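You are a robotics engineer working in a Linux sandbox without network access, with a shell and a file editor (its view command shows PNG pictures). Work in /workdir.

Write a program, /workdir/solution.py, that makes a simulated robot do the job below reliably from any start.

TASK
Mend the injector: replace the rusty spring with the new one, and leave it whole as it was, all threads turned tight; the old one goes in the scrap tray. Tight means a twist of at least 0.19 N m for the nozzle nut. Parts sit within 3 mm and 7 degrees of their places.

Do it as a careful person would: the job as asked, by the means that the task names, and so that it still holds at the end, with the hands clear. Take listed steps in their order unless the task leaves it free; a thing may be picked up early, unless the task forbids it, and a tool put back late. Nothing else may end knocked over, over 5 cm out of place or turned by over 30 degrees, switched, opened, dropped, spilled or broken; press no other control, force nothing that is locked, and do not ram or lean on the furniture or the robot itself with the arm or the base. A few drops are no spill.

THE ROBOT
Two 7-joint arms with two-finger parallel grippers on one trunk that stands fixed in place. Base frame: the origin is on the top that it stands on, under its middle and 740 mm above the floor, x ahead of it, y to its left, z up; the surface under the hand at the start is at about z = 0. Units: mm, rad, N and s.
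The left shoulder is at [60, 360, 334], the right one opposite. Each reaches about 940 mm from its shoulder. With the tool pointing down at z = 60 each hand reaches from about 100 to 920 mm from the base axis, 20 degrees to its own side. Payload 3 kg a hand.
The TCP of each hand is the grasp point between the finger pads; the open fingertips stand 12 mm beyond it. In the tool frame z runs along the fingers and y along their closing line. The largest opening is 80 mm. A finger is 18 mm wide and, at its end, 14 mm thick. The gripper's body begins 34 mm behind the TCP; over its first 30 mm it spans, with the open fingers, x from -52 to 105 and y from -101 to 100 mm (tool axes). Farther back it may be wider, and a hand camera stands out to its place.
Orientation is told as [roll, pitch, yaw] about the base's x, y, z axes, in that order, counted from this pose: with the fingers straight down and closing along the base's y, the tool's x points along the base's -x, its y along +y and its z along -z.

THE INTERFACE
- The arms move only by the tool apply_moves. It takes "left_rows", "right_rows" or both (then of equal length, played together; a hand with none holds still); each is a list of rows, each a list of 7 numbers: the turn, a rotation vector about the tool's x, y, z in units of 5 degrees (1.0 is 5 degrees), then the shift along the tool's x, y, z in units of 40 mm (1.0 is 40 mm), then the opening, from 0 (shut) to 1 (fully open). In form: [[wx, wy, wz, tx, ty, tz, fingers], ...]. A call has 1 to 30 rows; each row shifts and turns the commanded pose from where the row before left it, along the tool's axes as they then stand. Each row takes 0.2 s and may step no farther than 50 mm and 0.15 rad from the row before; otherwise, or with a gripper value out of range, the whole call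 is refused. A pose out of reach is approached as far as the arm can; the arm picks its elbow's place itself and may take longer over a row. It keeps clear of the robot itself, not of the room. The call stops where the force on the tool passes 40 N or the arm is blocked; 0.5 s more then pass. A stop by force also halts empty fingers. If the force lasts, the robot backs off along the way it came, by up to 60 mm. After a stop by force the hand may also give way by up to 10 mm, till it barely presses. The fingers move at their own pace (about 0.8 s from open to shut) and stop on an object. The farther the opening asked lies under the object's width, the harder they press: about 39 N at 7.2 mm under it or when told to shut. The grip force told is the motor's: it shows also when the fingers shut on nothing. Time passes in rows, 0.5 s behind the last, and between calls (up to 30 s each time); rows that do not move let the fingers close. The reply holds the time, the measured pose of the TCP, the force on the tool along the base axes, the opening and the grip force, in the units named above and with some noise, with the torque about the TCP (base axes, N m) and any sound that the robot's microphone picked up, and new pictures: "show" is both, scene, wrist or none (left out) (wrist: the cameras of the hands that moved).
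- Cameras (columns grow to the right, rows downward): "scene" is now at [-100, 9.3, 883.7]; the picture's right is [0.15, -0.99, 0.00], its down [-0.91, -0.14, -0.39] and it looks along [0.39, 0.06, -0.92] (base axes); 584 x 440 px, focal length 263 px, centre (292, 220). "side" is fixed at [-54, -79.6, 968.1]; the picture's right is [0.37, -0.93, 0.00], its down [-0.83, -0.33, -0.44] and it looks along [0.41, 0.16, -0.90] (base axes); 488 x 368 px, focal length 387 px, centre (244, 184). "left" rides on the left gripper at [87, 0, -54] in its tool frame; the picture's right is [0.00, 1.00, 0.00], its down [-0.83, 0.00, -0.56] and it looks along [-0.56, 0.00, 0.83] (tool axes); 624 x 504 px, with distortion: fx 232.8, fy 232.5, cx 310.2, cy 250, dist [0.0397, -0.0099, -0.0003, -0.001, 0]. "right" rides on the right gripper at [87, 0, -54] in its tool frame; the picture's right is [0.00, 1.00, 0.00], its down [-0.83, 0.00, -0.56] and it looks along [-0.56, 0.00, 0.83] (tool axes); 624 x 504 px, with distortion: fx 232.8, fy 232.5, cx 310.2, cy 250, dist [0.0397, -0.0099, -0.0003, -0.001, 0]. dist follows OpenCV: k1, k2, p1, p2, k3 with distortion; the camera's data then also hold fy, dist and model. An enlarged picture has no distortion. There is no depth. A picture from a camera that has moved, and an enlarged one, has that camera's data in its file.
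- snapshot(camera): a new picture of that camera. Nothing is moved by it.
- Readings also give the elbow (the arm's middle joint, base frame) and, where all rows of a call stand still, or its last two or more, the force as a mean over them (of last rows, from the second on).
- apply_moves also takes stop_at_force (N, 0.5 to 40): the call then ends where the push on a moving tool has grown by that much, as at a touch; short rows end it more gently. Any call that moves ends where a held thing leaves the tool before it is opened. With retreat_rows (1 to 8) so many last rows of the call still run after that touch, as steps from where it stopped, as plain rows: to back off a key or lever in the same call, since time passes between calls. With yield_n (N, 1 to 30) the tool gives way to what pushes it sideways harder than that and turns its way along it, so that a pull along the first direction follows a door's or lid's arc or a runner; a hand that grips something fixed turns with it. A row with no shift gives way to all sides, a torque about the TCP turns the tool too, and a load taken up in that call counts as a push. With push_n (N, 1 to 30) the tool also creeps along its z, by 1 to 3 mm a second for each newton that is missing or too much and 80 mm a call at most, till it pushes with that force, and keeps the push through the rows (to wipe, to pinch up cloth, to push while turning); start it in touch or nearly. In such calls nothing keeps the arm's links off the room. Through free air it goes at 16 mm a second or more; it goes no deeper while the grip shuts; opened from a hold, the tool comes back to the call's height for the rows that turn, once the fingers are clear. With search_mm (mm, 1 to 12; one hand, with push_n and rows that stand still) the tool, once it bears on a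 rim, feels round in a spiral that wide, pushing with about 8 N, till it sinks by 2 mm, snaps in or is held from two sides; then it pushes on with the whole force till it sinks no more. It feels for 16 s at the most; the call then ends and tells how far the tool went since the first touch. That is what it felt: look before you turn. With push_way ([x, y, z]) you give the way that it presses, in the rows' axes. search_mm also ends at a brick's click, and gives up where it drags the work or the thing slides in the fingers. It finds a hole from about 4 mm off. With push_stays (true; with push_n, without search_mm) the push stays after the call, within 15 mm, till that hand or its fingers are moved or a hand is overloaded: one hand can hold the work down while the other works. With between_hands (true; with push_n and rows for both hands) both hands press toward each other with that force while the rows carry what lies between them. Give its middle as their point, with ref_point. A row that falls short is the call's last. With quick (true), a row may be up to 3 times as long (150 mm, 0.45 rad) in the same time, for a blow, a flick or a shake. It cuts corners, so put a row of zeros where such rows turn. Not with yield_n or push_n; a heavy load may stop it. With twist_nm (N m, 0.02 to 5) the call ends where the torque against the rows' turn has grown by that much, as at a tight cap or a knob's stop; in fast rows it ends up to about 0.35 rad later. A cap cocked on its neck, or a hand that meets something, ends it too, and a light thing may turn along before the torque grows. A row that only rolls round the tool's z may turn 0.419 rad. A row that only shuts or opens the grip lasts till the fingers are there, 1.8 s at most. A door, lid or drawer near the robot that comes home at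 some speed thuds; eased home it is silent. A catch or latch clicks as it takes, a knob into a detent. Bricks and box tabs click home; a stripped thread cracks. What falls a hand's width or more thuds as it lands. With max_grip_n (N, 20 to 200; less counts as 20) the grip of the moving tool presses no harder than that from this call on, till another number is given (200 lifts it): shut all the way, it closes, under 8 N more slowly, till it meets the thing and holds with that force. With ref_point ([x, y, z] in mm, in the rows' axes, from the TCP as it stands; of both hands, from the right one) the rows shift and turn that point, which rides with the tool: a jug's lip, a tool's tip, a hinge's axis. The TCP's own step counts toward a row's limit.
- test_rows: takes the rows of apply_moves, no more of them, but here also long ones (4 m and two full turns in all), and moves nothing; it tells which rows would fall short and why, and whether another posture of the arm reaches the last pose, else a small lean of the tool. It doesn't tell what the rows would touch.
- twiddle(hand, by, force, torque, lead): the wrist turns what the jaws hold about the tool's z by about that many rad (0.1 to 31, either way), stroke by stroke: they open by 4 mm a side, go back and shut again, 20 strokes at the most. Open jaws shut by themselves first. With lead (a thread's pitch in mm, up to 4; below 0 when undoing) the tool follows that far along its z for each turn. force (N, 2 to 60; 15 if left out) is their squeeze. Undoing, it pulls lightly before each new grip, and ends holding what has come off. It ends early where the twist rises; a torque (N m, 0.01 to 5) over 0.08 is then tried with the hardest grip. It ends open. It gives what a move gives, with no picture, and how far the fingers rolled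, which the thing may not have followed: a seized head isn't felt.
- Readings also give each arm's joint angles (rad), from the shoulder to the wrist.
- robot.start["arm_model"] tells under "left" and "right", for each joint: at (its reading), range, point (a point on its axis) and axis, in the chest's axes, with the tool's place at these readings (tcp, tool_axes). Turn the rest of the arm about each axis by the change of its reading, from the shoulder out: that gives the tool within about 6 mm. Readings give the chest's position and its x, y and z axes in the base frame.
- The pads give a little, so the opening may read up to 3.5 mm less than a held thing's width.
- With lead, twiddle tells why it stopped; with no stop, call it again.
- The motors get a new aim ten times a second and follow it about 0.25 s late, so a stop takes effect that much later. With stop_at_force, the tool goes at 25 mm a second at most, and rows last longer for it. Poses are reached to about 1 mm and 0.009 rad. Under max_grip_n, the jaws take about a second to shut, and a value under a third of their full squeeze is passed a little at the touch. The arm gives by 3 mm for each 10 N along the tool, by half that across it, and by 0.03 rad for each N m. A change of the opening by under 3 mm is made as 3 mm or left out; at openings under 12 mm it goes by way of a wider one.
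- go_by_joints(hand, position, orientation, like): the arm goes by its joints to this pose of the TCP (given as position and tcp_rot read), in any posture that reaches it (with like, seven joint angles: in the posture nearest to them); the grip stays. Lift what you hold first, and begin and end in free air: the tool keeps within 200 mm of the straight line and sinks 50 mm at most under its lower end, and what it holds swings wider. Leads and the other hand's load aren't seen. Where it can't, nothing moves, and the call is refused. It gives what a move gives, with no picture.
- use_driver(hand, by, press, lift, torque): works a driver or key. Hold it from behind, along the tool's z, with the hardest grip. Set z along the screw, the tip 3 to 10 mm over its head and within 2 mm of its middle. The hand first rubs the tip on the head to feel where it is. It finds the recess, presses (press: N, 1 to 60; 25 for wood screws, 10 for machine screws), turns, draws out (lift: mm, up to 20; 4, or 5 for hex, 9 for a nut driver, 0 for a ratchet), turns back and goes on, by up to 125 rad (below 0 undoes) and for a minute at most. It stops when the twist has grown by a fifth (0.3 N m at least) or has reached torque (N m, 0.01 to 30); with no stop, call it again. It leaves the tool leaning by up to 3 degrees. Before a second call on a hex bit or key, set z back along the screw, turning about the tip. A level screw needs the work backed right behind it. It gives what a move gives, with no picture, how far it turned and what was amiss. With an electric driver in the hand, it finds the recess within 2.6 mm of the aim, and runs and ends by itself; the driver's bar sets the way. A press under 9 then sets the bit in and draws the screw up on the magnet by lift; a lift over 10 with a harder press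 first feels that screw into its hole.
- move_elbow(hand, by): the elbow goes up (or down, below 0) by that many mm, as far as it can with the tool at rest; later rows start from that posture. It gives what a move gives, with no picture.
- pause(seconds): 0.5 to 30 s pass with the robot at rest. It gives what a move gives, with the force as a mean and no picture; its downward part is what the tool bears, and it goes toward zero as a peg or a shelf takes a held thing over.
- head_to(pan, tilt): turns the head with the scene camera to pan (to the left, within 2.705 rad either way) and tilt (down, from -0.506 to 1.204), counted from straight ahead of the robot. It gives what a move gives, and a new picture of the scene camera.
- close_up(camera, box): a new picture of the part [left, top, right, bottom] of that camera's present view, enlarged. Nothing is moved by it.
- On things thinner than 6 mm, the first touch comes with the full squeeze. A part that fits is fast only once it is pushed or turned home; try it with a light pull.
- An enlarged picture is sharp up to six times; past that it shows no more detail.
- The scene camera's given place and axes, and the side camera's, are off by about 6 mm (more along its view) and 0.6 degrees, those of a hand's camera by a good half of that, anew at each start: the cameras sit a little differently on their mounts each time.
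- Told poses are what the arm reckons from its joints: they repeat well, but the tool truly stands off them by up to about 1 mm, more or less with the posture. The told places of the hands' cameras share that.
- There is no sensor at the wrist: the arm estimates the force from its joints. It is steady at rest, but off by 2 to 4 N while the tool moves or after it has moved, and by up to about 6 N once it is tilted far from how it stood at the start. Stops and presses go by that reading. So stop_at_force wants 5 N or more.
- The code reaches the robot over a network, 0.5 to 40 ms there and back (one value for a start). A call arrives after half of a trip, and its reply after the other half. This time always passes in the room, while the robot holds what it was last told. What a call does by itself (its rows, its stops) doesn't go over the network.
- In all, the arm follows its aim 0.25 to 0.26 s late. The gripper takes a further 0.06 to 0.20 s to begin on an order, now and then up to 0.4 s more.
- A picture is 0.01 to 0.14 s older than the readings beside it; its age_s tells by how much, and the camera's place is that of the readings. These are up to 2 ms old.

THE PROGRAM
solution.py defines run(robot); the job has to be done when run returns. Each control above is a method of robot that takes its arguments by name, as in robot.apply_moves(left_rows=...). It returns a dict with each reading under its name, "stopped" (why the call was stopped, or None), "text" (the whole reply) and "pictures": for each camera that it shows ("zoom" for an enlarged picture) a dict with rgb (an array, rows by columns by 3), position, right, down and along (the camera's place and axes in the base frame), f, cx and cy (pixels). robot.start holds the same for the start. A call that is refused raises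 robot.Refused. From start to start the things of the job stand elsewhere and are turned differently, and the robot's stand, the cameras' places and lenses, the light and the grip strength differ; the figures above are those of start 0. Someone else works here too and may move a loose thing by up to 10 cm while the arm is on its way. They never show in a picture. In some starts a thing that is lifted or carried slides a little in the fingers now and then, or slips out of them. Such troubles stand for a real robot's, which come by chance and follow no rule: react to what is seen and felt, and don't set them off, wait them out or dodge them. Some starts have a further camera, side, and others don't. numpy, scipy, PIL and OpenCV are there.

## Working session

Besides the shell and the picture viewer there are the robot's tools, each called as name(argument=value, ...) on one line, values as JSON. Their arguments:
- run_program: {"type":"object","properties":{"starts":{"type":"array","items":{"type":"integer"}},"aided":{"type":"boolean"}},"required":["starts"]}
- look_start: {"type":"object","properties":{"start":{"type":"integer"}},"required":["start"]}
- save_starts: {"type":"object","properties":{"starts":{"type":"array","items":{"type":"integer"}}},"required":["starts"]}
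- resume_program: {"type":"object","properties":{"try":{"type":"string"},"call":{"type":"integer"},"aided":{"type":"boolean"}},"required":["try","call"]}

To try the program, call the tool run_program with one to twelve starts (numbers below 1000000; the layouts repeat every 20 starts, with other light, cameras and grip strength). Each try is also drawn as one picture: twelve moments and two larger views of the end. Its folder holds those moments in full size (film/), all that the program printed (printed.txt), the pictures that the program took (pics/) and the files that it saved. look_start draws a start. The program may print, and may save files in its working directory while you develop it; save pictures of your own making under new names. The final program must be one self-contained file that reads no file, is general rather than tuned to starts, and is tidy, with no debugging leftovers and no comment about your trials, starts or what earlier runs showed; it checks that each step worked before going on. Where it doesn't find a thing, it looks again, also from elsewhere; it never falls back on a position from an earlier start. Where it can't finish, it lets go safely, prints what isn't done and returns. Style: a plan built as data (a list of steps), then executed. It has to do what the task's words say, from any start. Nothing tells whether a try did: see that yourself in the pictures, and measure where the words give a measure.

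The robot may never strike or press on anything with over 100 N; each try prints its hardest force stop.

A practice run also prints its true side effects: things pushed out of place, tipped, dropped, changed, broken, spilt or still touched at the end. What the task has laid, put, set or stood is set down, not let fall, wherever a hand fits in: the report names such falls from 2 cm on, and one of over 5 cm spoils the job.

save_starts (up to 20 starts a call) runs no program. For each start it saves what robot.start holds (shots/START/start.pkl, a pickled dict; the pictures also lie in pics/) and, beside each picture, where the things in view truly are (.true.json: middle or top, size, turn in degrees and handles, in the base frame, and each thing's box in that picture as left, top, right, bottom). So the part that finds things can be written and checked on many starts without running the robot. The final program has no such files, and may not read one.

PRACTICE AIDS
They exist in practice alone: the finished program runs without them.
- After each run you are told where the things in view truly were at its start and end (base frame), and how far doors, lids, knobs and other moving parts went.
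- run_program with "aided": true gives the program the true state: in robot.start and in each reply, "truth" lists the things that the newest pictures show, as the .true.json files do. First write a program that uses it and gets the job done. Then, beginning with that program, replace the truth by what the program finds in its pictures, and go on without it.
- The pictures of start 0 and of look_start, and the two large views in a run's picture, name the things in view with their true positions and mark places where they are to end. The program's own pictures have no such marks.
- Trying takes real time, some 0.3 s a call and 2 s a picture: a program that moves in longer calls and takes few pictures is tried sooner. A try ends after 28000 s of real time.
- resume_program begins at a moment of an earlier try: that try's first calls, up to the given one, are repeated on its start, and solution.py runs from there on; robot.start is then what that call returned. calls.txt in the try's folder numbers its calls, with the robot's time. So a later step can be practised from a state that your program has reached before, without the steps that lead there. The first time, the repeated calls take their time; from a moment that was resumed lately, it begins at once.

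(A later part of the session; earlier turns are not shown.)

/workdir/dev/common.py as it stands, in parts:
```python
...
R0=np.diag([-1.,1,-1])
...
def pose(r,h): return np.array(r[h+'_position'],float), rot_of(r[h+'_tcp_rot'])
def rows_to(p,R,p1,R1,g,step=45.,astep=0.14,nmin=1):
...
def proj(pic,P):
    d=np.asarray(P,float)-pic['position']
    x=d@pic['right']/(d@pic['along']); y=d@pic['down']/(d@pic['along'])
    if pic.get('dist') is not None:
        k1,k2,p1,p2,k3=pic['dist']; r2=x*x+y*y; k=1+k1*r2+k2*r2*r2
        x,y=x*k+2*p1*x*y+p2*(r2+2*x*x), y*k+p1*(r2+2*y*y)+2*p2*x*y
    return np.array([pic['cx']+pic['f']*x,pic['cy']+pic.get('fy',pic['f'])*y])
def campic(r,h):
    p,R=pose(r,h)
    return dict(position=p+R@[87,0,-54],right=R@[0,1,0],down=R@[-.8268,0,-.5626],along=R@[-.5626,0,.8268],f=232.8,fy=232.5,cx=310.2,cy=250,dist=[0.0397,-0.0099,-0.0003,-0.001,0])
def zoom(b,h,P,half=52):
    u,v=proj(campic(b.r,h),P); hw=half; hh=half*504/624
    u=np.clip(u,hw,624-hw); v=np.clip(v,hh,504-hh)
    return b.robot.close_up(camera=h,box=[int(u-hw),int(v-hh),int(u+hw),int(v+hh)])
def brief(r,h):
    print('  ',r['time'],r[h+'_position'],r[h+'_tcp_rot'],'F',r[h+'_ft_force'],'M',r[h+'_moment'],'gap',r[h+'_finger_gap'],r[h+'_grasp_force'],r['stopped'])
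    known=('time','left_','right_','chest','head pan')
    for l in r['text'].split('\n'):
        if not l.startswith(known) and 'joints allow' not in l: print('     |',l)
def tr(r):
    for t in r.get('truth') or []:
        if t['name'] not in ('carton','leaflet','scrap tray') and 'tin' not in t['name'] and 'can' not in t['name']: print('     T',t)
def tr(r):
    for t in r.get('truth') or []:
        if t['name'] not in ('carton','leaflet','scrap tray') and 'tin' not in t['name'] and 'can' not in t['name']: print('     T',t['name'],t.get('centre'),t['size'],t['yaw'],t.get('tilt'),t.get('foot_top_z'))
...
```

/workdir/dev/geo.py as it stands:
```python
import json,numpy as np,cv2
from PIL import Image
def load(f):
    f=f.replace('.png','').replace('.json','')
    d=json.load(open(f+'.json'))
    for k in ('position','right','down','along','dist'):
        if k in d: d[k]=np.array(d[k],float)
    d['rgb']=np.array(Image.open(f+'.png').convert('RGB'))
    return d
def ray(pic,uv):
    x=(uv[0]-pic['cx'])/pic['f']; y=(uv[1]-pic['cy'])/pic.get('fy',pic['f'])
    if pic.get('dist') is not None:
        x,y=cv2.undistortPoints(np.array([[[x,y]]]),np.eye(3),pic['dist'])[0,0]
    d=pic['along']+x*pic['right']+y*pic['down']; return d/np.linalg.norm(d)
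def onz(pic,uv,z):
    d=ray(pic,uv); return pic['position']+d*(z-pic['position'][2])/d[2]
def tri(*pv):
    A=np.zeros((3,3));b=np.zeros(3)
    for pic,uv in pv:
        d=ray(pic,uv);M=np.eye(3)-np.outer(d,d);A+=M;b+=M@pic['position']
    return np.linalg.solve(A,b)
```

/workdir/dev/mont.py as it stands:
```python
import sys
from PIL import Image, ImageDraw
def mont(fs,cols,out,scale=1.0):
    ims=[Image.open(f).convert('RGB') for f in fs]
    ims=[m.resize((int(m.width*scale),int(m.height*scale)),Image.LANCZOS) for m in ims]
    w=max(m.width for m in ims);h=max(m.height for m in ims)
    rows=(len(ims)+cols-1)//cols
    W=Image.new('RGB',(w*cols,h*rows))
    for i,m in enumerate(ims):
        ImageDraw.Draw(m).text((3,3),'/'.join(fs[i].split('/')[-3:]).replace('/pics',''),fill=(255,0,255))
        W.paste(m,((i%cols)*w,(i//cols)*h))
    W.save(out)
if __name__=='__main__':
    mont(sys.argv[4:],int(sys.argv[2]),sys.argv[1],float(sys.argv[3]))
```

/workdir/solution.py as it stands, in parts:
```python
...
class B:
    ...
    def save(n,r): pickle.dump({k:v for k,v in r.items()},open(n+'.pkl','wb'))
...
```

```bash
cd /workdir; ls runs/010_start2/pics/*.png | xargs -n1 basename | tr '\n' ' '; cat > dev/kin0.py <<'EOF'
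import numpy as np
from scipy.spatial.transform import Rotation as Rot
def fk(m,q,chest):
    R=np.eye(3);t=np.array(chest,float);pts=[];axs=[]
    for i in range(7):
        a=np.array(m['axis'][i]);a/=np.linalg.norm(a);p=np.array(m['point'][i])
        pts.append(R@p+t);axs.append(R@a)
        Q=Rot.from_rotvec(a*(q[i]-m['at'][i])).as_matrix()
        t=t+R@(p-Q@p);R=R@Q
    return np.array(pts),np.array(axs),R@m['tcp']+t,R@np.array(m['tool_axes']).T
EOF
cat > /tmp/a.py <<'EOF'
import sys; sys.path.insert(0,'/workdir/dev')
from geo import *; from common import *; from kin0 import *
import pickle
s=pickle.load(open('runs/010_start2/s.pkl','rb'))
outs=[]
for n,cam in (('a','right'),('b','right'),('a','scene'),('d','scene')):
    r=pickle.load(open(f'runs/010_start2/{n}.pkl','rb')); pic=r['pictures'][cam]
    im=cv2.resize(pic['rgb'],None,fx=1.4,fy=1.4)
    for h in ('left','right'):
        if cam==h: continue
        P,A,t,R=fk(s['arm_model'][h],r[h+'_joint angles'],r['chest position'])
        print(h,t.round(1),r[h+'_position'],P[3].round(),r[h+'_elbow'])
        def c(X,rad,col):
            d=(X-pic['position'])@pic['along']
            if d>50: cv2.circle(im,tuple((proj(pic,X)*1.4).astype(int)),int(1.4*pic['f']*rad/d),col,1)
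        for X in P: c(X,5,(255,0,0))
        for k in range(1,4): c(P[5]+A[5]*40*k,5,(0,255,0))
        for k in range(0,7): c(P[5]+A[4]*np.sign(A[4]@(P[3]-P[5]))*60*k,55,(0,255,255))
    outs.append(cv2.copyMakeBorder(im,0,706-im.shape[0],0,874-im.shape[1],0))
Image.fromarray(np.vstack([np.hstack(outs[:2]),np.hstack(outs[2:])])).save('/tmp/m.png')
EOF
python3 /tmp/a.py; cd runs/010_start2/pics;  python3 /workdir/dev/mont.py /tmp/m2.png 3 1 $(ls *_zoom.png)
```

```text
000_left.png 000_right.png 000_scene.png 000_side.png 002_scene.png 006_zoom.png 011_right.png 011_scene.png 012_right.png 012_scene.png 013_zoom.png 015_right.png 015_scene.png 016_right.png 016_scene.png 017_zoom.png left [594.5 100.2 149.8] [594.8, 100.1, 150.0] [260. 325. 590.] [259.1, 324.9, 589.9]
left [594.5 100.2 149.8] [594.9, 100.4, 150.0] [260. 325. 590.] [259.1, 324.9, 589.9]
left [594.5 100.2 149.8] [594.8, 100.1, 150.0] [260. 325. 590.] [259.1, 324.9, 589.9]
right [ 559.7 -381.7  330.4] [559.6, -380.7, 330.0] [ 121. -383.  654.] [120.9, -383.1, 654.2]
left [594.5 100.2 149.8] [595.0, 100.5, 149.7] [260. 325. 590.] [259.9, 324.9, 590.0]
right [ 700.9 -130.   150. ] [701.3, -130.3, 150.5] [ 331. -258.  486.] [330.1, -258.1, 485.8]
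```

View /tmp/m.png

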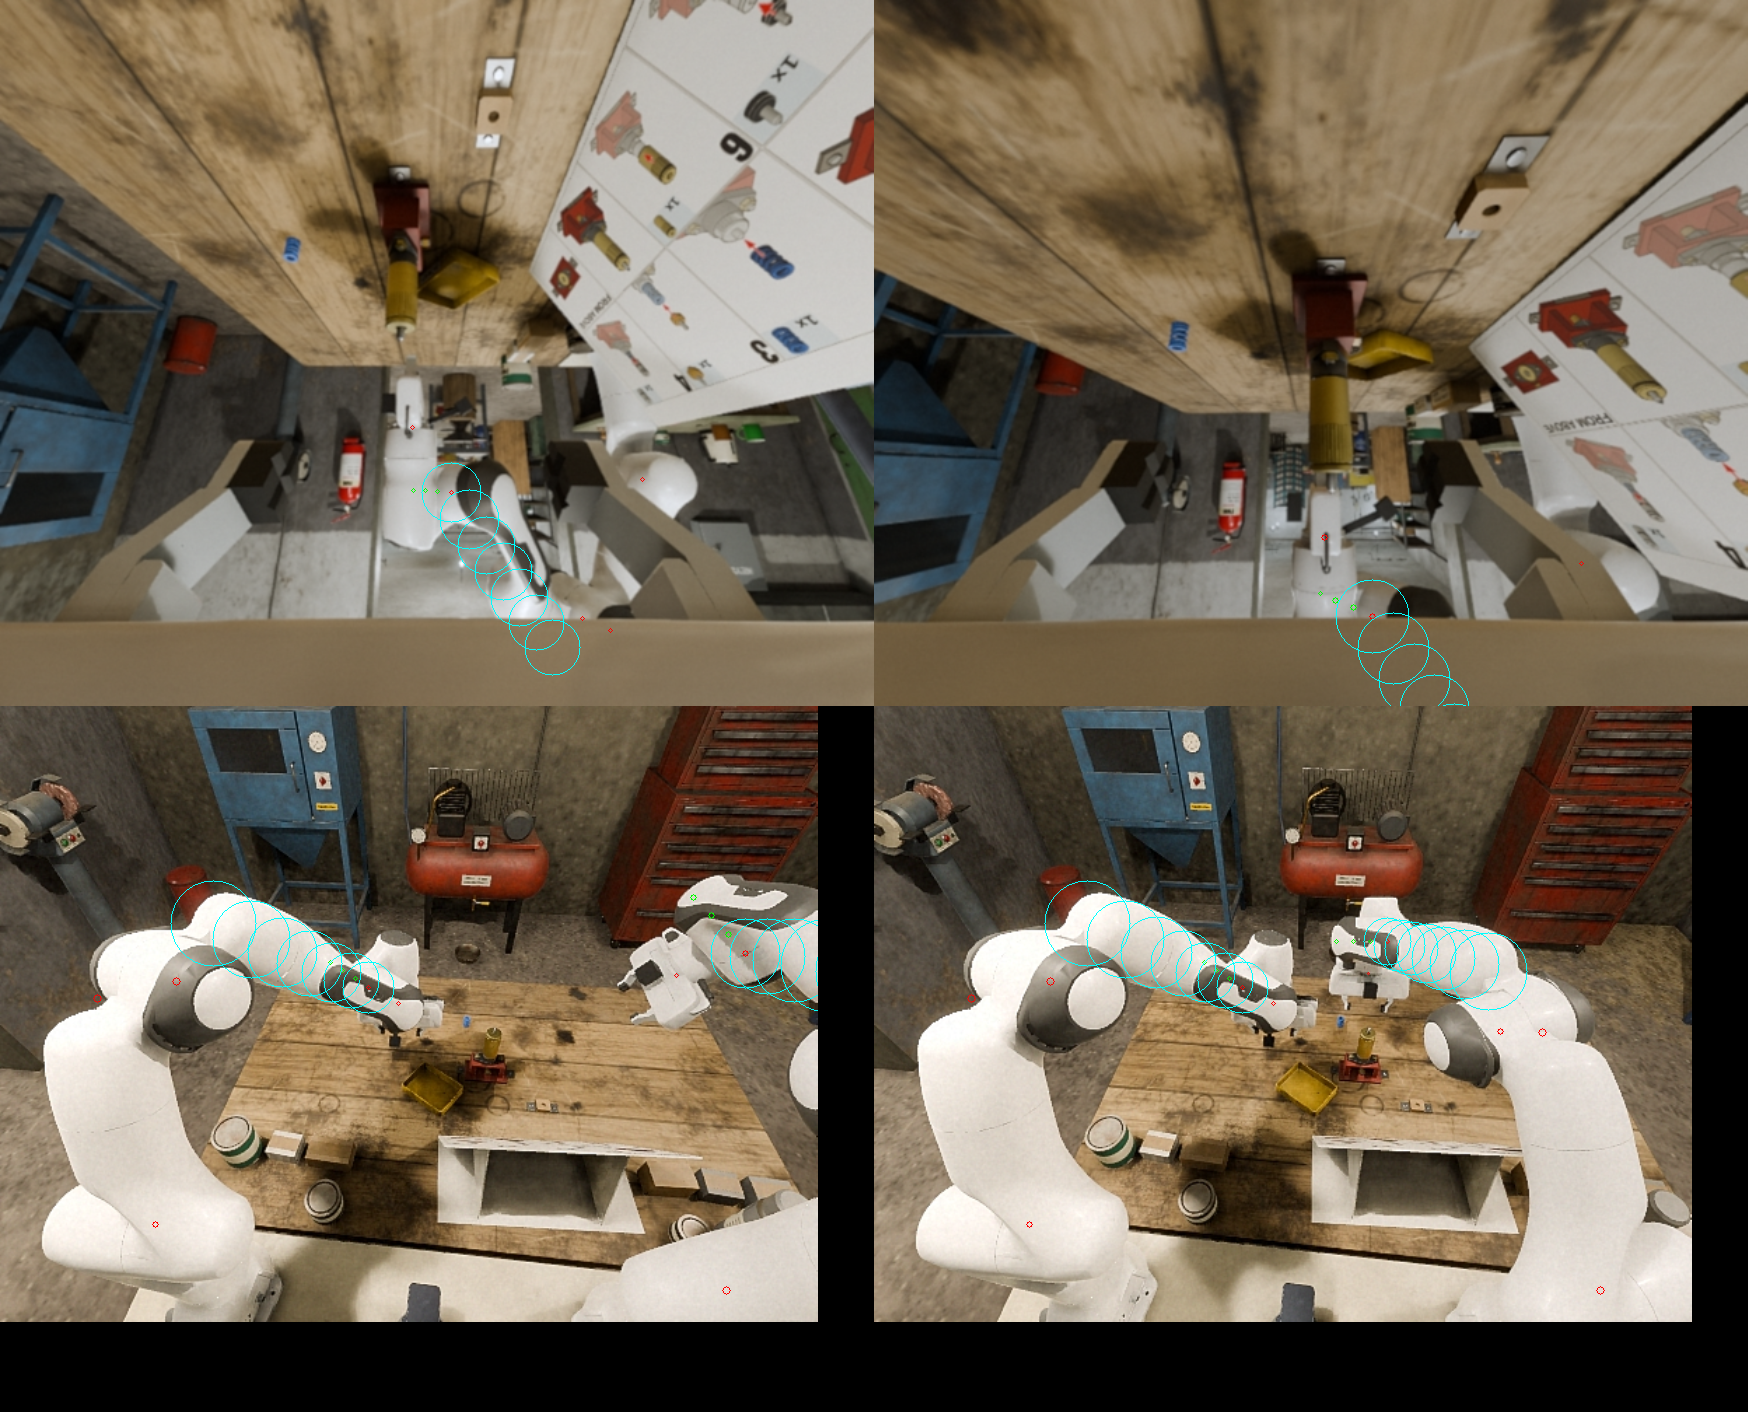

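View /tmp/m2.png

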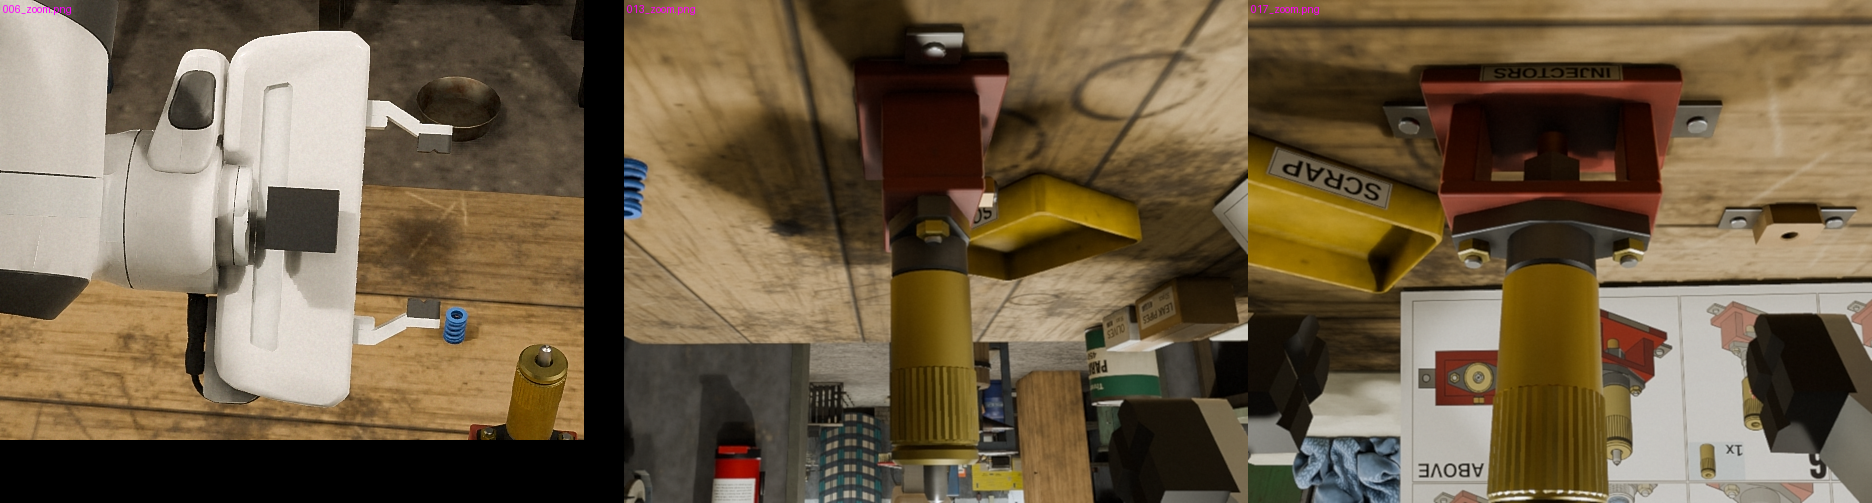

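```bash
cd /workdir
cat > dev/rehearse.py <<'EOF'
import pickle
def ori(yaw,tilt=0): return Rot.from_euler('z',yaw,degrees=True).as_matrix()@Rot.from_euler('y',tilt,degrees=True).as_matrix()@R0
class A:
    def __init__(s,robot,h): s.robot=robot;s.h=h;s.r=robot.start;s.cmd=pose(s.r,h);s.g=1.;s.log=[]
    def go(s,p,R,step=40,g=None,**kw):
        if g is not None: s.g=g
        rows=rows_to(*s.cmd,np.array(p,float),R,s.g,step)
        for i in range(0,len(rows),30):
            s.r=s.robot.apply_moves(**{s.h+'_rows':rows[i:i+30]},**kw)
            if s.r['stopped'] or 'out of reach' in s.r['text']:
                brief(s.r,s.h); s.cmd=pose(s.r,s.h); return s.r
        s.cmd=(np.array(p,float),R); return s.r
    def fine(s,p,R,n=3):
        p=np.array(p,float); es=[]
        for i in range(n+1):
            q,Q=pose(s.r,s.h); e=p-q; w=Rot.from_matrix(R@Q.T).as_rotvec(); es.append((e.round(1).tolist(),(w*1000).round().tolist()))
            if i==n or (np.linalg.norm(e)<.25 and np.linalg.norm(w)<.003): break
            s.go(s.cmd[0]+e,Rot.from_rotvec(w).as_matrix()@s.cmd[1])
        print('   fine',es)
    def grip(s,g,n=25):
        s.g=g; s.r=s.robot.apply_moves(**{s.h+'_rows':[[0,0,0,0,0,0,g]]},max_grip_n=n); print('   gap',s.r[s.h+'_finger_gap'])
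    def shot(s,tag,P,mm=45):
        s.r=s.robot.pause(seconds=.5)
        c=campic(s.r,s.h); d=np.linalg.norm(np.array(P)-c['position']); 
        z=zoom(s,s.h,P,max(52,232*mm/d))
        s.log.append(dict(tag=tag,P=P,pic=z['pictures']['zoom'],pose=pose(s.r,s.h),truth=z.get('truth'),gap=s.r[s.h+'_finger_gap']))
        pickle.dump(s.log,open('log.pkl','wb'))
def run(robot):
    a=A(robot,'right'); X=np.array([255,80,0.]); Z=np.array([0,0,1.])
    a.go([480,-50,400],ori(0)); a.go(X+380*Z,ori(0),show='wrist')
    def tour(tag,P,z,mm=45,views=((0,0),(70,0),(140,0),(200,0),(90,-20),(60,20),(-40,0))):
        for y,t in views:
            R=ori(y,t); a.go(np.array([P[0],P[1],z])+R@[0,0,0],R); a.shot(tag,P,mm)
        a.go([P[0],P[1],z],ori(0))
    tour('nut',X+160*Z,225)
    a.go(X+155*Z,ori(0),step=10,g=.7); a.fine(X+155*Z,ori(0)); a.shot('nut',X+150*Z,55)
    for i in range(5):
        a.r=robot.twiddle(hand='right',by=-25,force=30,lead=-1.25); brief(a.r,'right')
        if a.r['right_finger_gap']<42: break
    a.cmd=pose(a.r,'right'); a.g=0; y=np.degrees(a.r['right_tcp_rot'][2]); z0=a.cmd[0][2]
    a.go(X+285*Z,ori(y),step=8); a.go(X+285*Z,ori(0)); a.shot('held nut',X+270*Z,60); tr(robot.snapshot(camera='right'))
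    def put(P,z,yaw=0,tilt=0,over=12):
        R=ori(yaw,tilt); P=np.array([P[0],P[1],0.])
        a.go(P+290*Z,R,step=25); a.go(P+(z+over)*Z,R,step=25); a.fine(P+(z+over)*Z,R)
        a.go(a.cmd[0]-(over+4)*Z,a.cmd[1],step=1.5,stop_at_force=6); print('put',z,a.r['right_position'])
        a.grip(a.r['right_finger_gap']/80+.2); a.go(P+(z+60)*Z,R,step=15)
    def take(tag,P,z,g,yaw=0,tilt=0):
        R=ori(yaw,tilt); P=np.array([P[0],P[1],0.])
        a.go(P+290*Z,R,g=g); a.go(P+(z+45)*Z,R,step=25); a.go(P+z*Z,R,step=10); a.fine(P+z*Z,R); a.grip(0)
        a.go(P+(z+60)*Z,R,step=5); a.shot('held '+tag,P+(z+55)*Z); a.go(P+290*Z,R,step=25)
    N=[400,20];Zl=[300,330];C=[400,300]
    put(N,z0-96); tour('table nut',np.array([*N,60]),160,55,((0,0),(60,0),(-60,0))); a.go([*N,290],ori(0))
    a.go(X+290*Z,ori(0)); tour('nozzle',X+160*Z,225)
    Zl=[250,-200]; C=[390,-260]
    take('nozzle',X,158,.55); put(Zl,14); a.go([*Zl,290],ori(0))
    a.go(X+290*Z,ori(0)); tour('cage',X+130*Z,195)
    take('cage',X,136,.55); put(C,40); a.go([*C,290],ori(0))
    a.go(X+290*Z,ori(0)); tour('seat',X+125*Z,190)
    take('seat',X,139,.5); put(N,81+13); a.shot('seat on nut',np.array([*N,85])); tr(robot.snapshot(camera='right')); a.go([*N,290],ori(0))
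    a.go(X+290*Z,ori(0)); tour('rusty',X+111*Z,170)
    take('rusty',X,120,.5); put([311,-98],28); a.go([311,-98,290],ori(0))
    a.go(X+290*Z,ori(0)); tour('body',X+85*Z,160,60)
    take('spring',[203,97],30,.4,180,20); put(X,126,180,20,18); tr(robot.snapshot(camera='right')); a.go(X+290*Z,ori(90))
    take('seat',N,81+13,.5); put(X,139); tr(robot.snapshot(camera='right')); a.go(X+290*Z,ori(0))
    take('cage',C,40,.55); put(X,136,over=58); tr(robot.snapshot(camera='right')); a.go(X+290*Z,ori(0))
    take('nozzle',Zl,14,.55); put(X,158); tr(robot.snapshot(camera='right')); a.go(X+290*Z,ori(0))
    take('nut',N,70,.7); a.go(X+290*Z,ori(0)); a.go(X+260*Z,ori(0),step=10); a.fine(X+260*Z,ori(0))
    a.go(a.cmd[0]-100*Z,a.cmd[1],step=3.5,stop_at_force=6); tr(robot.snapshot(camera='right'))
EOF
cat dev/common.py dev/rehearse.py > solution.py
```

```text
(no output)
```

run_program(starts=[0], aided=true)

```text
start 0: the program ran to its end; ended at 620 s after 355 calls; force stops 8, the hardest at 99 N; side effects: inj nut was dropped, not set down; inj cage was dropped, not set down; inj nozzle was dropped, not set down; picture: runs/011_start0/film.png
truly, at the start (base frame, mm): new spring middle [203.0, 97.0, 15.0], turned -98.0 degrees; nozzle nut middle [255.0, 80.0, 126.0], turned -90.0 degrees; scrap tray top [311.0, -98.0, 4.0], turned 152.0 degrees; leaflet middle [555.0, 79.0, 133.0], turned -86.0 degrees; carton middle [521.0, 456.0, 28.0], turned -88.0 degrees; carton middle [532.0, -281.0, 23.0], turned -93.0 degrees; grease tin middle [640.0, -268.0, 30.0], turned -89.0 degrees; cleaner spray can middle [623.0, 555.0, 100.0], turned -94.0 degrees; lapping tin middle [628.0, 467.0, 23.0], turned -91.0 degrees; scrap tray middle [311.0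, -98.0, 14.0], turned 152.0 degrees; carton middle [525.0, 559.0, 23.0], turned -95.0 degrees; carton middle [525.0, -390.0, 20.0], turned -95.0 degrees
truly, at the end (base frame, mm): new spring middle [256.0, 80.0, 111.0], turned -102.0 degrees; spring seat middle [401.0, 46.0, 8.0], turned 76.0 degrees; spring cage middle [138.0, 16.0, 14.0], turned 72.0 degrees; nozzle middle [54.0, 82.0, 10.0], turned -101.0 degrees; nozzle nut middle [248.0, -199.0, 41.0], turned 44.0 degrees; rusty spring middle [311.0, -97.0, 19.0], turned -92.0 degrees; scrap tray top [311.0, -98.0, 4.0], turned 152.0 degrees; scrap tray middle [311.0, -98.0, 14.0], turned 152.0 degrees; leaflet middle [555.0, 79.0, 133.0], turned -86.0 degrees; carton middle [521.0, 456.0, 28.0], turned -88.0 degrees; cleaner spray can middle [623.0, 555.0, 100.0], turned -94.0 degrees; lapping tin middle [628.0, 467.0, 23.0], turned -91.0 degrees; carton middle [525.0, 559.0, 23.0], turned -95.0 degrees
 rad)
     | stops so far: 8, the hardest at 99 N
   574.2 [253.3, -196.6, 155.6] [-0.004, 0.009, 0.0] F [0.6, 1.7, -0.5] M [-0.3, 0.22, 0.05] gap 43.6 0.0 None
     | right hand out of reach, approached as far as the arm can: row 1 (row 1: joint 2, 4 at its end (1 is at the shoulder); short by 29.0 mm and 0.0 rad)
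     | stops so far: 8, the hardest at 99 N
   574.9 [254.2, -195.1, 144.5] [-0.014, 0.016, 0.0] F [0.5, 1.8, -1.8] M [-0.21, 0.04, -0.03] gap 43.6 0.2 None
     | right hand out of reach, approached as far as the arm can: row 1 (row 1: joint 2, 4 at its end (1 is at the shoulder); short by 24.0 mm and 0.0 rad)
     | stops so far: 8, the hardest at 99 N
   fine [([-1.7, -2.2, -161.1], [2.0, -5.0, -0.0]), ([-2.5, -3.8, -150.6], [2.0, -9.0, -0.0]), ([-3.3, -3.4, -141.6], [4.0, -9.0, -0.0]), ([-4.2, -4.9, -130.5], [14.0, -16.0, -0.0])]
   gap 0.0
   578.3 [255.6, -195.3, 130.1] [-0.014, 0.018, 0.0] F [0.0, 1.7, 0.2] M [-0.21, 0.1, -0.12] gap 0.0 0.0 None
     | right hand out of reach, approached as far as the arm can: row 4 (row 4: joint 4 at its end (1 is at the shoulder); short by 6.0 mm and 0.0 rad)
     | stops so far: 8, the hardest at 99 N
   fine [([-0.5, 0.9, -0.4], [-3.0, 3.0, 2.0]), ([0.2, 0.0, -0.4], [-4.0, -4.0, 2.0]), ([0.5, -0.4, 0.7], [5.0, 7.0, 0.0]), ([-0.3, -0.2, -0.5], [-3.0, -3.0, 2.0])]
put 158 [255.1, 80.3, 154.2]
   gap 15.9
     T new spring [256.0, 80.0, 111.0] [20.0, 19.0, 30.0] -102.0 0 [96.0, 126.0]
     T spring seat [401.0, 46.0, 8.0] [20.0, 20.0, 30.0] 76.0 115 [-8.0, 24.0]
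     T spring cage [138.0, 16.0, 14.0] [28.0, 28.0, 48.0] 72.0 90 [-3.0, 31.0]
     T nozzle nut [248.0, -199.0, 41.0] [37.0, 37.0, 81.0] 44.0 0 [0.0, 81.0]
     T rusty spring [311.0, -97.0, 19.0] [20.0, 19.0, 30.0] -92.0 0 [4.0, 34.0]
   fine [([0.2, 0.8, 0.1], [-4.0, 4.0, 2.0]), ([-0.7, 0.0, 0.0], [-2.0, -3.0, 0.0]), ([0.1, -0.1, 0.1], [5.0, 3.0, 0.0]), ([-0.1, -0.2, -0.1], [2.0, 2.0, 2.0])]
   gap 0.0
   fine [([0.0, 1.1, -0.8], [0.0, 2.0, 2.0]), ([0.1, 0.2, 0.2], [0.0, 2.0, 2.0]), ([0.2, 0.2, 0.2], [0.0, 2.0, 2.0]), ([0.2, 0.2, 0.2], [0.0, 2.0, 2.0])]
     T new spring [256.0, 80.0, 111.0] [20.0, 19.0, 30.0] -102.0 0 [96.0, 126.0]
     T spring seat [401.0, 46.0, 8.0] [20.0, 20.0, 30.0] 76.0 115 [-8.0, 24.0]
     T spring cage [138.0, 16.0, 14.0] [28.0, 28.0, 48.0] 72.0 90 [-3.0, 31.0]
     T nozzle nut [248.0, -199.0, 41.0] [37.0, 37.0, 81.0] 44.0 0 [0.0, 81.0]
     T rusty spring [311.0, -97.0, 19.0] [20.0, 19.0, 30.0] -92.0 0 [4.0, 34.0]
```

```bash
cd /workdir; d=$(ls -d runs/* | tail -1); grep -v "joints allow\|stops so far\|the commanded pose" $d/printed.txt | cut -c1-230 | head -120
```

```text
   fine [([-0.4, -0.4, 0.7], [2.0, 2.0, -2.0]), ([-0.1, -0.1, 0.1], [2.0, 2.0, -2.0]), ([-0.2, 0.1, 0.2], [-7.0, 0.0, 7.0]), ([0.7, -0.1, 0.1], [2.0, 2.0, -2.0])]
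   95.6 [255.0, 79.9, 157.9] [0.002, -0.004, -1.201] F [-0.3, -0.2, -0.7] M [0.11, -0.15, -0.06] gap 56.9 0.0 None
     | fingers rolled: -14.504
     | strokes: 6
   170.6 [254.8, 79.9, 160.0] [0.002, 0.012, -1.194] F [-0.1, 1.4, -0.6] M [-0.16, 0.07, 0.06] gap 54.9 0.0 None
     | fingers rolled: -15.708
     | strokes: 6
   217.3 [254.5, 79.5, 165.5] [0.01, 0.007, -1.194] F [0.8, 0.6, -3.2] M [0.03, 0.18, 0.01] gap 35.9 27.8 it has come off its thread and is still held
     | fingers rolled: -9.425
     | strokes: 4
     | stopped: it has come off its thread and is still held
   222.7 [252.3, 80.5, 286.0] [0.0, 0.0, -0.576] F [0.7, 1.1, -2.2] M [-0.04, -0.12, 0.02] gap 35.8 38.9 None
     | right hand out of reach, approached as far as the arm can: row 6 (row 6: joint 2, 7 at its end (1 is at the shoulder); short by 1.0 mm and 0.122 rad)
     T new spring [203.0, 97.0, 15.0] [20.0, 19.0, 30.0] -98.0 0 [0.0, 30.0]
     T spring cage [255.0, 80.0, 120.0] [28.0, 28.0, 48.0] -90.0 0 [96.0, 144.0]
     T nozzle [255.0, 79.0, 164.0] [26.0, 26.0, 39.0] -90.0 0 [144.0, 183.0]
     T nozzle nut [253.0, 80.0, 257.0] [37.0, 37.0, 81.0] 42.0 0 [217.0, 298.0]
   224.4 [252.9, 79.3, 286.5] [0.002, 0.0, -0.576] F [1.0, 1.3, -2.4] M [-0.09, -0.11, 0.1] gap 35.8 38.5 None
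     | right hand out of reach, approached as far as the arm can: row 1 (row 1: joint 2, 7 at its end (1 is at the shoulder); short by 22.0 mm and 0.087 rad)
   225.1 [253.0, 79.3, 285.9] [-0.005, -0.005, -0.576] F [1.0, 1.5, -2.5] M [-0.16, -0.1, 0.07] gap 35.8 38.7 None
     | right hand out of reach, approached as far as the arm can: row 1 (row 1: joint 2, 7 at its end (1 is at the shoulder); short by 23.0 mm and 0.052 rad)
   225.8 [253.2, 79.3, 285.1] [-0.005, -0.005, -0.576] F [0.9, 1.3, -2.7] M [-0.1, -0.09, 0.07] gap 35.8 39.0 None
     | right hand out of reach, approached as far as the arm can: row 1 (row 1: joint 2, 7 at its end (1 is at the shoulder); short by 36.0 mm and 0.087 rad)
   226.6 [253.1, 78.2, 283.7] [-0.005, -0.005, -0.576] F [0.8, 1.5, -2.5] M [-0.04, 0.0, 0.14] gap 35.8 38.8 None
     | right hand out of reach, approached as far as the arm can: row 1 (row 1: joint 2, 7 at its end (1 is at the shoulder); short by 36.0 mm and 0.087 rad)
   227.2 [253.3, 78.4, 282.8] [-0.005, -0.005, -0.576] F [0.6, 1.3, -2.3] M [0.01, 0.01, 0.07] gap 35.8 38.9 None
     | right hand out of reach, approached as far as the arm can: row 1 (row 1: joint 2, 7 at its end (1 is at the shoulder); short by 36.0 mm and 0.087 rad)
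   fine [([147.0, -59.3, -204.4], [6.0, 3.0, 576.0]), ([146.8, -59.3, -203.6], [6.0, 3.0, 576.0]), ([146.9, -58.2, -202.2], [6.0, 3.0, 576.0]), ([146.7, -58.4, -201.3], [6.0, 3.0, 576.0])]
put 69.5 [252.8, 78.2, 266.5]
   gap 51.8
   233.1 [252.6, 78.2, 266.4] [0.0, -0.012, -0.576] F [0.4, 0.6, -0.5] M [-0.08, 0.09, -0.11] gap 51.8 0.0 None
     | right hand out of reach, approached as far as the arm can: row 1 (row 1: joint 2, 7 at its end (1 is at the shoulder); short by 16.0 mm and 0.052 rad)
   233.8 [252.9, 77.3, 265.4] [0.0, -0.012, -0.576] F [0.3, 1.0, -0.6] M [-0.18, 0.06, -0.14] gap 51.8 0.0 None
     | right hand out of reach, approached as far as the arm can: row 1 (row 1: joint 2, 7 at its end (1 is at the shoulder); short by 37.0 mm and 0.122 rad)
   235.5 [252.8, 77.3, 265.4] [0.0, -0.012, -0.576] F [0.4, 1.0, -0.7] M [-0.19, 0.04, -0.13] gap 51.8 0.1 None
     | right hand out of reach, approached as far as the arm can: row 1 (row 1: joint 2, 7 at its end (1 is at the shoulder); short by 16.0 mm and 0.14 rad)
   240.1 [397.5, 19.6, 159.5] [0.0, 0.0, -0.951] F [0.4, 0.1, 0.0] M [-0.1, 0.08, -0.05] gap 51.8 0.1 None
     | right hand out of reach, approached as far as the arm can: row 2 (row 2: joint 2, 7 at its end (1 is at the shoulder); short by 0.0 mm and 0.14 rad)
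   240.8 [397.5, 19.6, 159.6] [0.0, -0.002, -0.951] F [0.4, 0.2, 0.0] M [-0.1, 0.05, -0.01] gap 51.8 0.0 None
     | right hand out of reach, approached as far as the arm can: row 1 (row 1: joint 2, 7 at its end (1 is at the shoulder); short by 19.0 mm and 0.14 rad)
   241.5 [396.7, 19.7, 160.1] [0.0, -0.004, -0.942] F [0.4, 1.3, -1.2] M [-0.12, 0.05, 0.04] gap 51.8 0.0 None
     | right hand out of reach, approached as far as the arm can: row 1 (row 1: joint 7 at its end (1 is at the shoulder); short by 28.0 mm and 0.14 rad)
   242.2 [397.0, 19.9, 160.3] [0.0, -0.004, -0.942] F [0.2, 1.5, -1.2] M [-0.14, 0.08, -0.02] gap 51.8 0.0 None
     | right hand out of reach, approached as far as the arm can: row 1 (row 1: joint 7 at its end (1 is at the shoulder); short by 24.0 mm and 0.14 rad)
   243.9 [397.0, 19.9, 160.3] [0.0, -0.004, -0.942] F [0.2, 1.4, -1.2] M [-0.14, 0.08, 0.01] gap 51.8 0.1 None
     | right hand out of reach, approached as far as the arm can: row 1 (row 1: joint 7 at its end (1 is at the shoulder); short by 10.0 mm and 0.14 rad)
   fine [([-0.4, 0.0, -0.2], [-2.0, -2.0, 3.0]), ([0.7, 0.0, -0.3], [-2.0, 0.0, 3.0]), ([-0.4, -0.2, -0.1], [7.0, -0.0, 4.0]), ([-0.5, 0.0, 0.0], [-2.0, -0.0, -5.0])]
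   gap 36.1
   283.2 [249.0, -199.6, 222.9] [0.0, 0.0, -0.002] F [1.1, -0.2, -3.7] M [0.09, 0.13, -0.06] gap 35.9 22.3 None
     | right hand out of reach, approached as far as the arm can: row 3 (row 3: the arm would meet the robot's body; short by 4.0 mm and 0.0 rad)
   283.9 [248.5, -199.0, 222.9] [0.002, 0.0, -0.002] F [1.1, -0.5, -3.9] M [0.02, 0.12, -0.08] gap 35.9 21.9 None
     | right hand out of reach, approached as far as the arm can: row 1 (row 1: the arm would meet the robot's body; short by 39.0 mm and 0.0 rad)
   284.6 [248.5, -199.0, 222.9] [0.002, 0.0, -0.002] F [1.1, -0.6, -3.9] M [0.05, 0.13, -0.09] gap 35.9 21.9 None
     | right hand out of reach, approached as far as the arm can: row 1 (row 1: the arm would meet the robot's body; short by 39.0 mm and 0.0 rad)
   285.3 [248.5, -199.0, 222.9] [0.002, 0.0, -0.002] F [1.1, -0.6, -3.8] M [0.04, 0.12, -0.07] gap 35.9 22.1 None
     | right hand out of reach, approached as far as the arm can: row 1 (row 1: the arm would meet the robot's body; short by 39.0 mm and 0.0 rad)
   fine [([1.0, -0.4, -196.9], [0.0, 0.0, 2.0]), ([1.5, -1.0, -196.9], [-2.0, 0.0, 2.0]), ([1.5, -1.0, -196.9], [-2.0, 0.0, 2.0]), ([1.5, -1.0, -196.9], [-2.0, 0.0, 2.0])]
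put 14 [248.5, -199.0, 222.1]
   gap 51.9
   289.6 [248.5, -199.0, 222.1] [0.001, 0.0, -0.01] F [0.5, -1.2, -1.0] M [0.1, 0.2, -0.1] gap 51.9 0.0 None
     | right hand out of reach, approached as far as the arm can: row 1 (row 1: the arm would meet the robot's body; short by 15.0 mm and 0.0 rad)
   fine [([0.0, -2.6, -14.8], [-12.0, 10.0, -3.0]), ([-1.3, -5.3, -13.4], [-11.0, 7.0, -3.0]), ([-1.6, -4.4, -13.3], [-6.0, 5.0, -3.0]), ([-2.3, -6.5, -13.4], [-14.0, 11.0, -4.0])]
   gap 27.6
   fine [([-0.2, 0.7, -1.8], [-4.0, 2.0, -0.0]), ([-0.5, 0.6, -1.8], [-2.0, 0.0, 0.0]), ([-0.4, -0.1, -1.8], [7.0, 4.0, -2.0]), ([-0.7, 0.0, -1.7], [3.0, -3.0, -2.0])]
put 40 [389.6, -260.0, 53.9]
   gap 43.6
   fine [([-0.9, -1.3, 0.6], [0.0, 0.0, 9.0]), ([0.1, 0.0, 0.2], [-2.0, 0.0, 0.0])]
   gap 18.9
   fine [([-0.6, -0.4, 0.2], [-2.0, 0.0, 5.0]), ([-0.5, 0.0, -0.9], [-2.0, -0.0, -2.0]), ([0.6, 0.0, 0.5], [-2.0, -0.0, -2.0]), ([-0.7, 0.2, -0.6], [7.0, 2.0, 7.0])]
put 94 [400.3, 19.1, 89.5]
   gap 34.9
     T new spring [203.0, 97.0, 15.0] [20.0, 19.0, 30.0] -98.0 0 [0.0, 30.0]
     T spring seat [401.0, 46.0, 8.0] [20.0, 20.0, 30.0] 76.0 115 [-8.0, 24.0]
     T spring cage [387.0, -262.0, 24.0] [28.0, 28.0, 48.0] -89.0 0 [0.0, 48.0]
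     T nozzle nut [248.0, -199.0, 41.0] [37.0, 37.0, 81.0] 44.0 0 [0.0, 81.0]
   fine [([-1.2, 0.2, 1.1], [0.0, 2.0, 5.0]), ([-0.1, -0.6, -0.9], [0.0, 2.0, 3.0]), ([-0.2, -0.4, 0.0], [-0.0, 2.0, -3.0]), ([0.7, 0.6, 0.1], [2.0, -7.0, -5.0])]
   gap 19.7
   fine [([-0.7, -1.2, 0.5], [0.0, 4.0, 2.0]), ([0.0, 0.2, 0.0], [0.0, 4.0, 2.0]), ([-0.1, 0.2, -0.4], [1.0, -5.0, 2.0]), ([-0.2, 0.2, -0.5], [1.0, -5.0, 2.0])]
put 28 [311.1, -97.2, 28.1]
   gap 35.6
   fine [([1.4, 0.9, -0.3], [-3.0, 6.0, -5.0]), ([0.7, 0.1, -0.3], [-0.0, -2.0, 2.0]), ([-0.7, 0.3, 0.1], [-0.0, -2.0, 2.0]), ([-0.5, -0.7, 0.1], [-0.0, -2.0, 2.0])]
   gap 19.1
   fine [([1.1, 0.6, -0.4], [-0.0, 7.0, -4.0]), ([-0.1, 0.2, -0.8], [2.0, -3.0, -3.0]), ([0.0, -0.1, 1.0], [0.0, 5.0, 4.0]), ([-0.2, 0.5, -0.2], [-5.0, -5.0, 3.0])]
put 126 [255.1, 80.1, 125.7]
   gap 35.1
     T new spring [254.0, 80.0, 111.0] [20.0, 19.0, 30.0] -99.0 0 [96.0, 126.0]
     T spring seat [401.0, 46.0, 8.0] [20.0, 20.0, 30.0] 76.0 115 [-8.0, 24.0]
     T nozzle nut [248.0, -199.0, 41.0] [37.0, 37.0, 81.0] 44.0 0 [0.0, 81.0]
     T rusty spring [311.0, -97.0, 19.0] [20.0, 19.0, 30.0] -92.0 0 [4.0, 34.0]
   fine [([-0.1, 0.4, 0.9], [3.0, -5.0, -5.0]), ([0.5, -0.4, -0.1], [2.0, 3.0, 4.0]), ([-0.4, -0.2, -0.2], [-7.0, 2.0, -6.0]), ([-0.4, -0.4, -0.3], [3.0, -5.0, 5.0])]
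   gap 0.0
   fine [([0.1, 0.1, -0.3], [3.0, -5.0, -4.0]), ([-0.8, -0.1, -0.3], [0.0, 5.0, 5.0]), ([0.6, 0.1, 0.3], [2.0, -3.0, -5.0]), ([0.3, -0.1, 0.5], [-5.0, 2.0, 2.0])]
put 139 [255.5, 80.1, 138.5]
   gap 15.9
     T new spring [255.0, 80.0, 111.0] [20.0, 19.0, 30.0] -99.0 0 [96.0, 126.0]
     T spring seat [401.0, 46.0, 8.0] [20.0, 20.0, 30.0] 76.0 115 [-8.0, 24.0]
     T spring cage [387.0, -262.0, 24.0] [28.0, 28.0, 48.0] -89.0 0 [0.0, 48.0]
     T nozzle [387.0, -262.0, 68.0] [26.0, 26.0, 39.0] -88.0 0 [48.0, 87.0]
     T nozzle nut [248.0, -199.0, 41.0] [37.0, 37.0, 81.0] 44.0 0 [0.0, 81.0]
     T rusty spring [311.0, -97.0, 19.0] [20.0, 19.0, 30.0] -92.0 0 [4.0, 34.0]
   fine [([-1.3, -0.8, -13.4], [0.0, 5.0, 2.0]), ([-2.1, -0.9, -13.2], [2.0, 7.0, 2.0]), ([-4.2, -1.7, -13.2], [2.0, 12.0, 2.0]), ([-4.6, -1.1, -13.2], [4.0, 19.0, 2.0])]
   gap 27.7
   fine [([-0.5, 0.2, -1.0], [-3.0, 0.0, 1.0]), ([0.9, -0.8, 0.4], [-2.0, 0.0, 1.0]), ([-0.1, -0.1, 0.0], [7.0, 2.0, 2.0]), ([-0.2, 0.2, -0.4], [-2.0, -0.0, -7.0])]
put 136 [255.4, 79.5, 179.5]
   gap 43.6
     T new spring [256.0, 80.0, 111.0] [20.0, 19.0, 30.0] -102.0 0 [96.0, 126.0]
     T spring seat [401.0, 46.0, 8.0] [20.0, 20.0, 30.0] 76.0 115 [-8.0, 24.0]
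     T spring cage [140.0, 21.0, 14.0] [28.0, 28.0, 48.0] 72.0 90 [-5.0, 34.0]
     T nozzle [81.0, 122.0, 10.0] [26.0, 26.0, 39.0] -49.0 111 [-15.0, 34.0]
     T nozzle nut [248.0, -199.0, 41.0] [37.0, 37.0, 81.0] 44.0 0 [0.0, 81.0]
     T rusty spring [311.0, -97.0, 19.0] [20.0, 19.0, 30.0] -92.0 0 [4.0, 34.0]
   571.9 [250.4, -198.8, 184.8] [-0.002, 0.003, 0.0] F [0.2, 0.6, -1.2] M [-0.1, 0.01, -0.09] gap 43.6 0.0 None
     | right hand out of reach, approached as far as the arm can: row 5 (row 5: joint 2, 4 at its end (1 is at the shoulder); short by 11.0 mm and 0.0 rad)
   572.8 [251.7, -197.8, 175.1] [-0.002, 0.005, 0.0] F [0.8, 0.9, -0.1] M [-0.1, 0.06, -0.09] gap 43.6 0.1 None
     | right hand out of reach, approached as far as the arm can: row 2 (row 2: joint 2, 4 at its end (1 is at the shoulder); short by 10.0 mm and 0.0 rad)
   573.5 [252.5, -196.2, 164.6] [-0.002, 0.009, 0.0] F [1.1, 1.7, -0.5] M [-0.21, 0.15, 0.06] gap 43.6 0.0 None
     | right hand out of reach, approached as far as the arm can: row 1 (row 1: joint 2, 4 at its end (1 is at the shoulder); short by 22.0 mm and 0.0 rad)
   574.2 [253.3, -196.6, 155.6] [-0.004, 0.009, 0.0] F [0.6, 1.7, -0.5] M [-0.3, 0.22, 0.05] gap 43.6 0.0 None
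     | right hand out of reach, approached as far as the arm can: row 1 (row 1: joint 2, 4 at its end (1 is at the shoulder); short by 29.0 mm and 0.0 rad)
   574.9 [254.2, -195.1, 144.5] [-0.014, 0.016, 0.0] F [0.5, 1.8, -1.8] M [-0.21, 0.04, -0.03] gap 43.6 0.2 None
```

```bash
cd /workdir; ls runs/011_start0/film | tr '\n' ' '; grep -n twiddle runs/011_start0/calls.txt; cd runs/011_start0/film; python3 /workdir/dev/mont.py /tmp/m.png 3 0.8 $(ls | sed -n '1,6p')
```

```text
00_0s.png 01_19s.png 02_31s.png 03_217s.png 04_242s.png 05_288s.png 06_321s.png 07_377s.png 08_418s.png 09_490s.png 10_544s.png 11_620s.png 31:31 95.6 s twiddle
32:32 170.6 s twiddle
33:33 217.3 s twiddle
```

View /tmp/m.png

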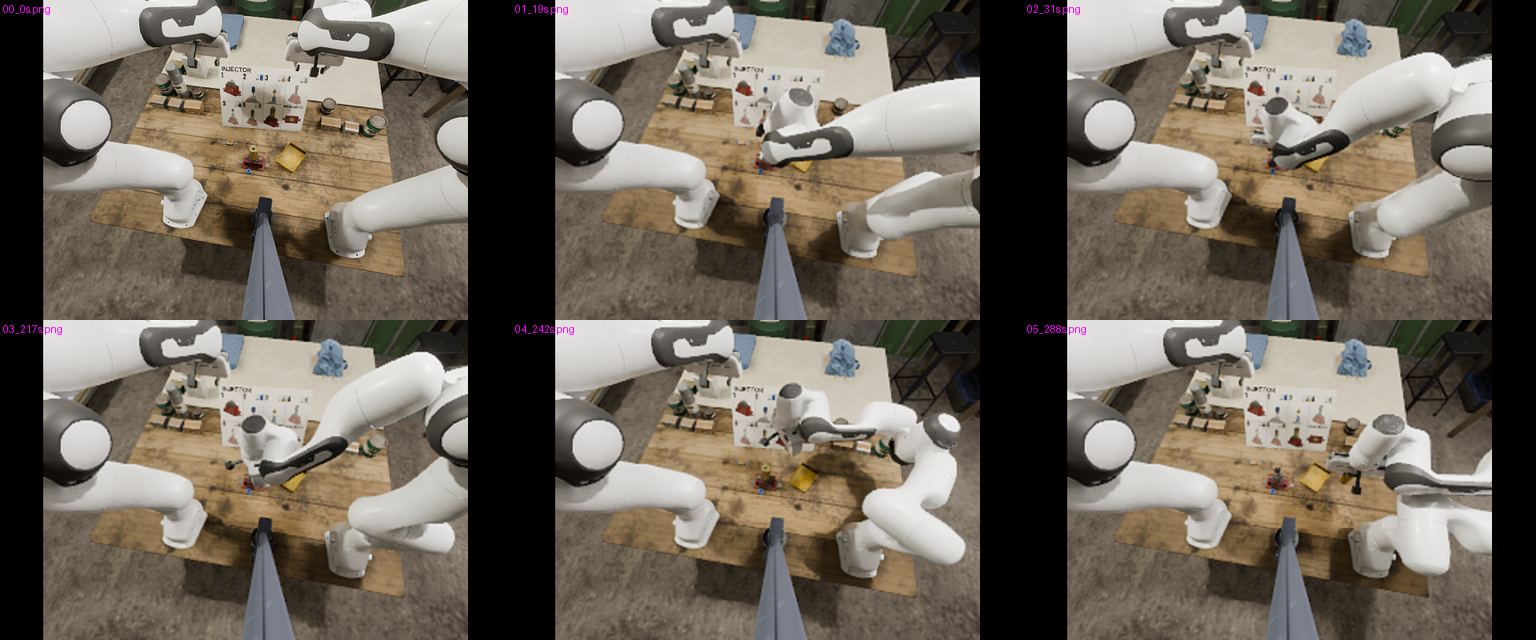

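```bash
cd /workdir
sed -n '1,/^def run/p' dev/rehearse.py | head -n -1 > dev/reh_lib.py
cat dev/common.py dev/reh_lib.py > solution.py; cat >> solution.py <<'EOF'
def run(robot):
    a=A(robot,'right'); L=[]
    def rec(tag): L.append((tag,a.cmd,pose(a.r,'right'),a.r['right_joint angles'],a.r['right_ft_force'],a.r['right_moment']))
    rec('start')
    for P,y,t in [((600,-130,380),0,0),((600,-130,380),90,0),((600,-130,380),180,0),((600,-130,240),180,20),((600,-130,240),90,-20),((600,-130,240),-40,0),((750,-250,300),0,0),((750,-250,100),90,0),((750,-250,300),90,0),((700,0,330),120,0),((300,100,400),120,0),((250,200,380),120,0),((250,200,380),200,0),((500,-400,380),90,0),((600,-130,380),0,0)]:
        a.go(P,ori(y,t)); rec('tour')
    X=np.array([680,-260,0.]);Z=np.array([0,0,1.])
    for rep,(step,y) in enumerate(((2,0),(5,90),(1,170))):
        a.go(X+300*Z,ori(y)); a.go(X+200*Z,ori(y),step=20); rec('a')
        for k in range(1,7):
            a.go(X+(200-8*k)*Z,ori(y),step=step); rec('down%d'%step)
        for k in range(3):
            a.r=robot.pause(seconds=.7); rec('pause')
        for k in range(1,5):
            a.go(X+(152)*Z+[.4*k,0,0],ori(y)); rec('side')
    pickle.dump((L,robot.start['arm_model']),open('L.pkl','wb'))
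EOF
```

```text
(no output)
```

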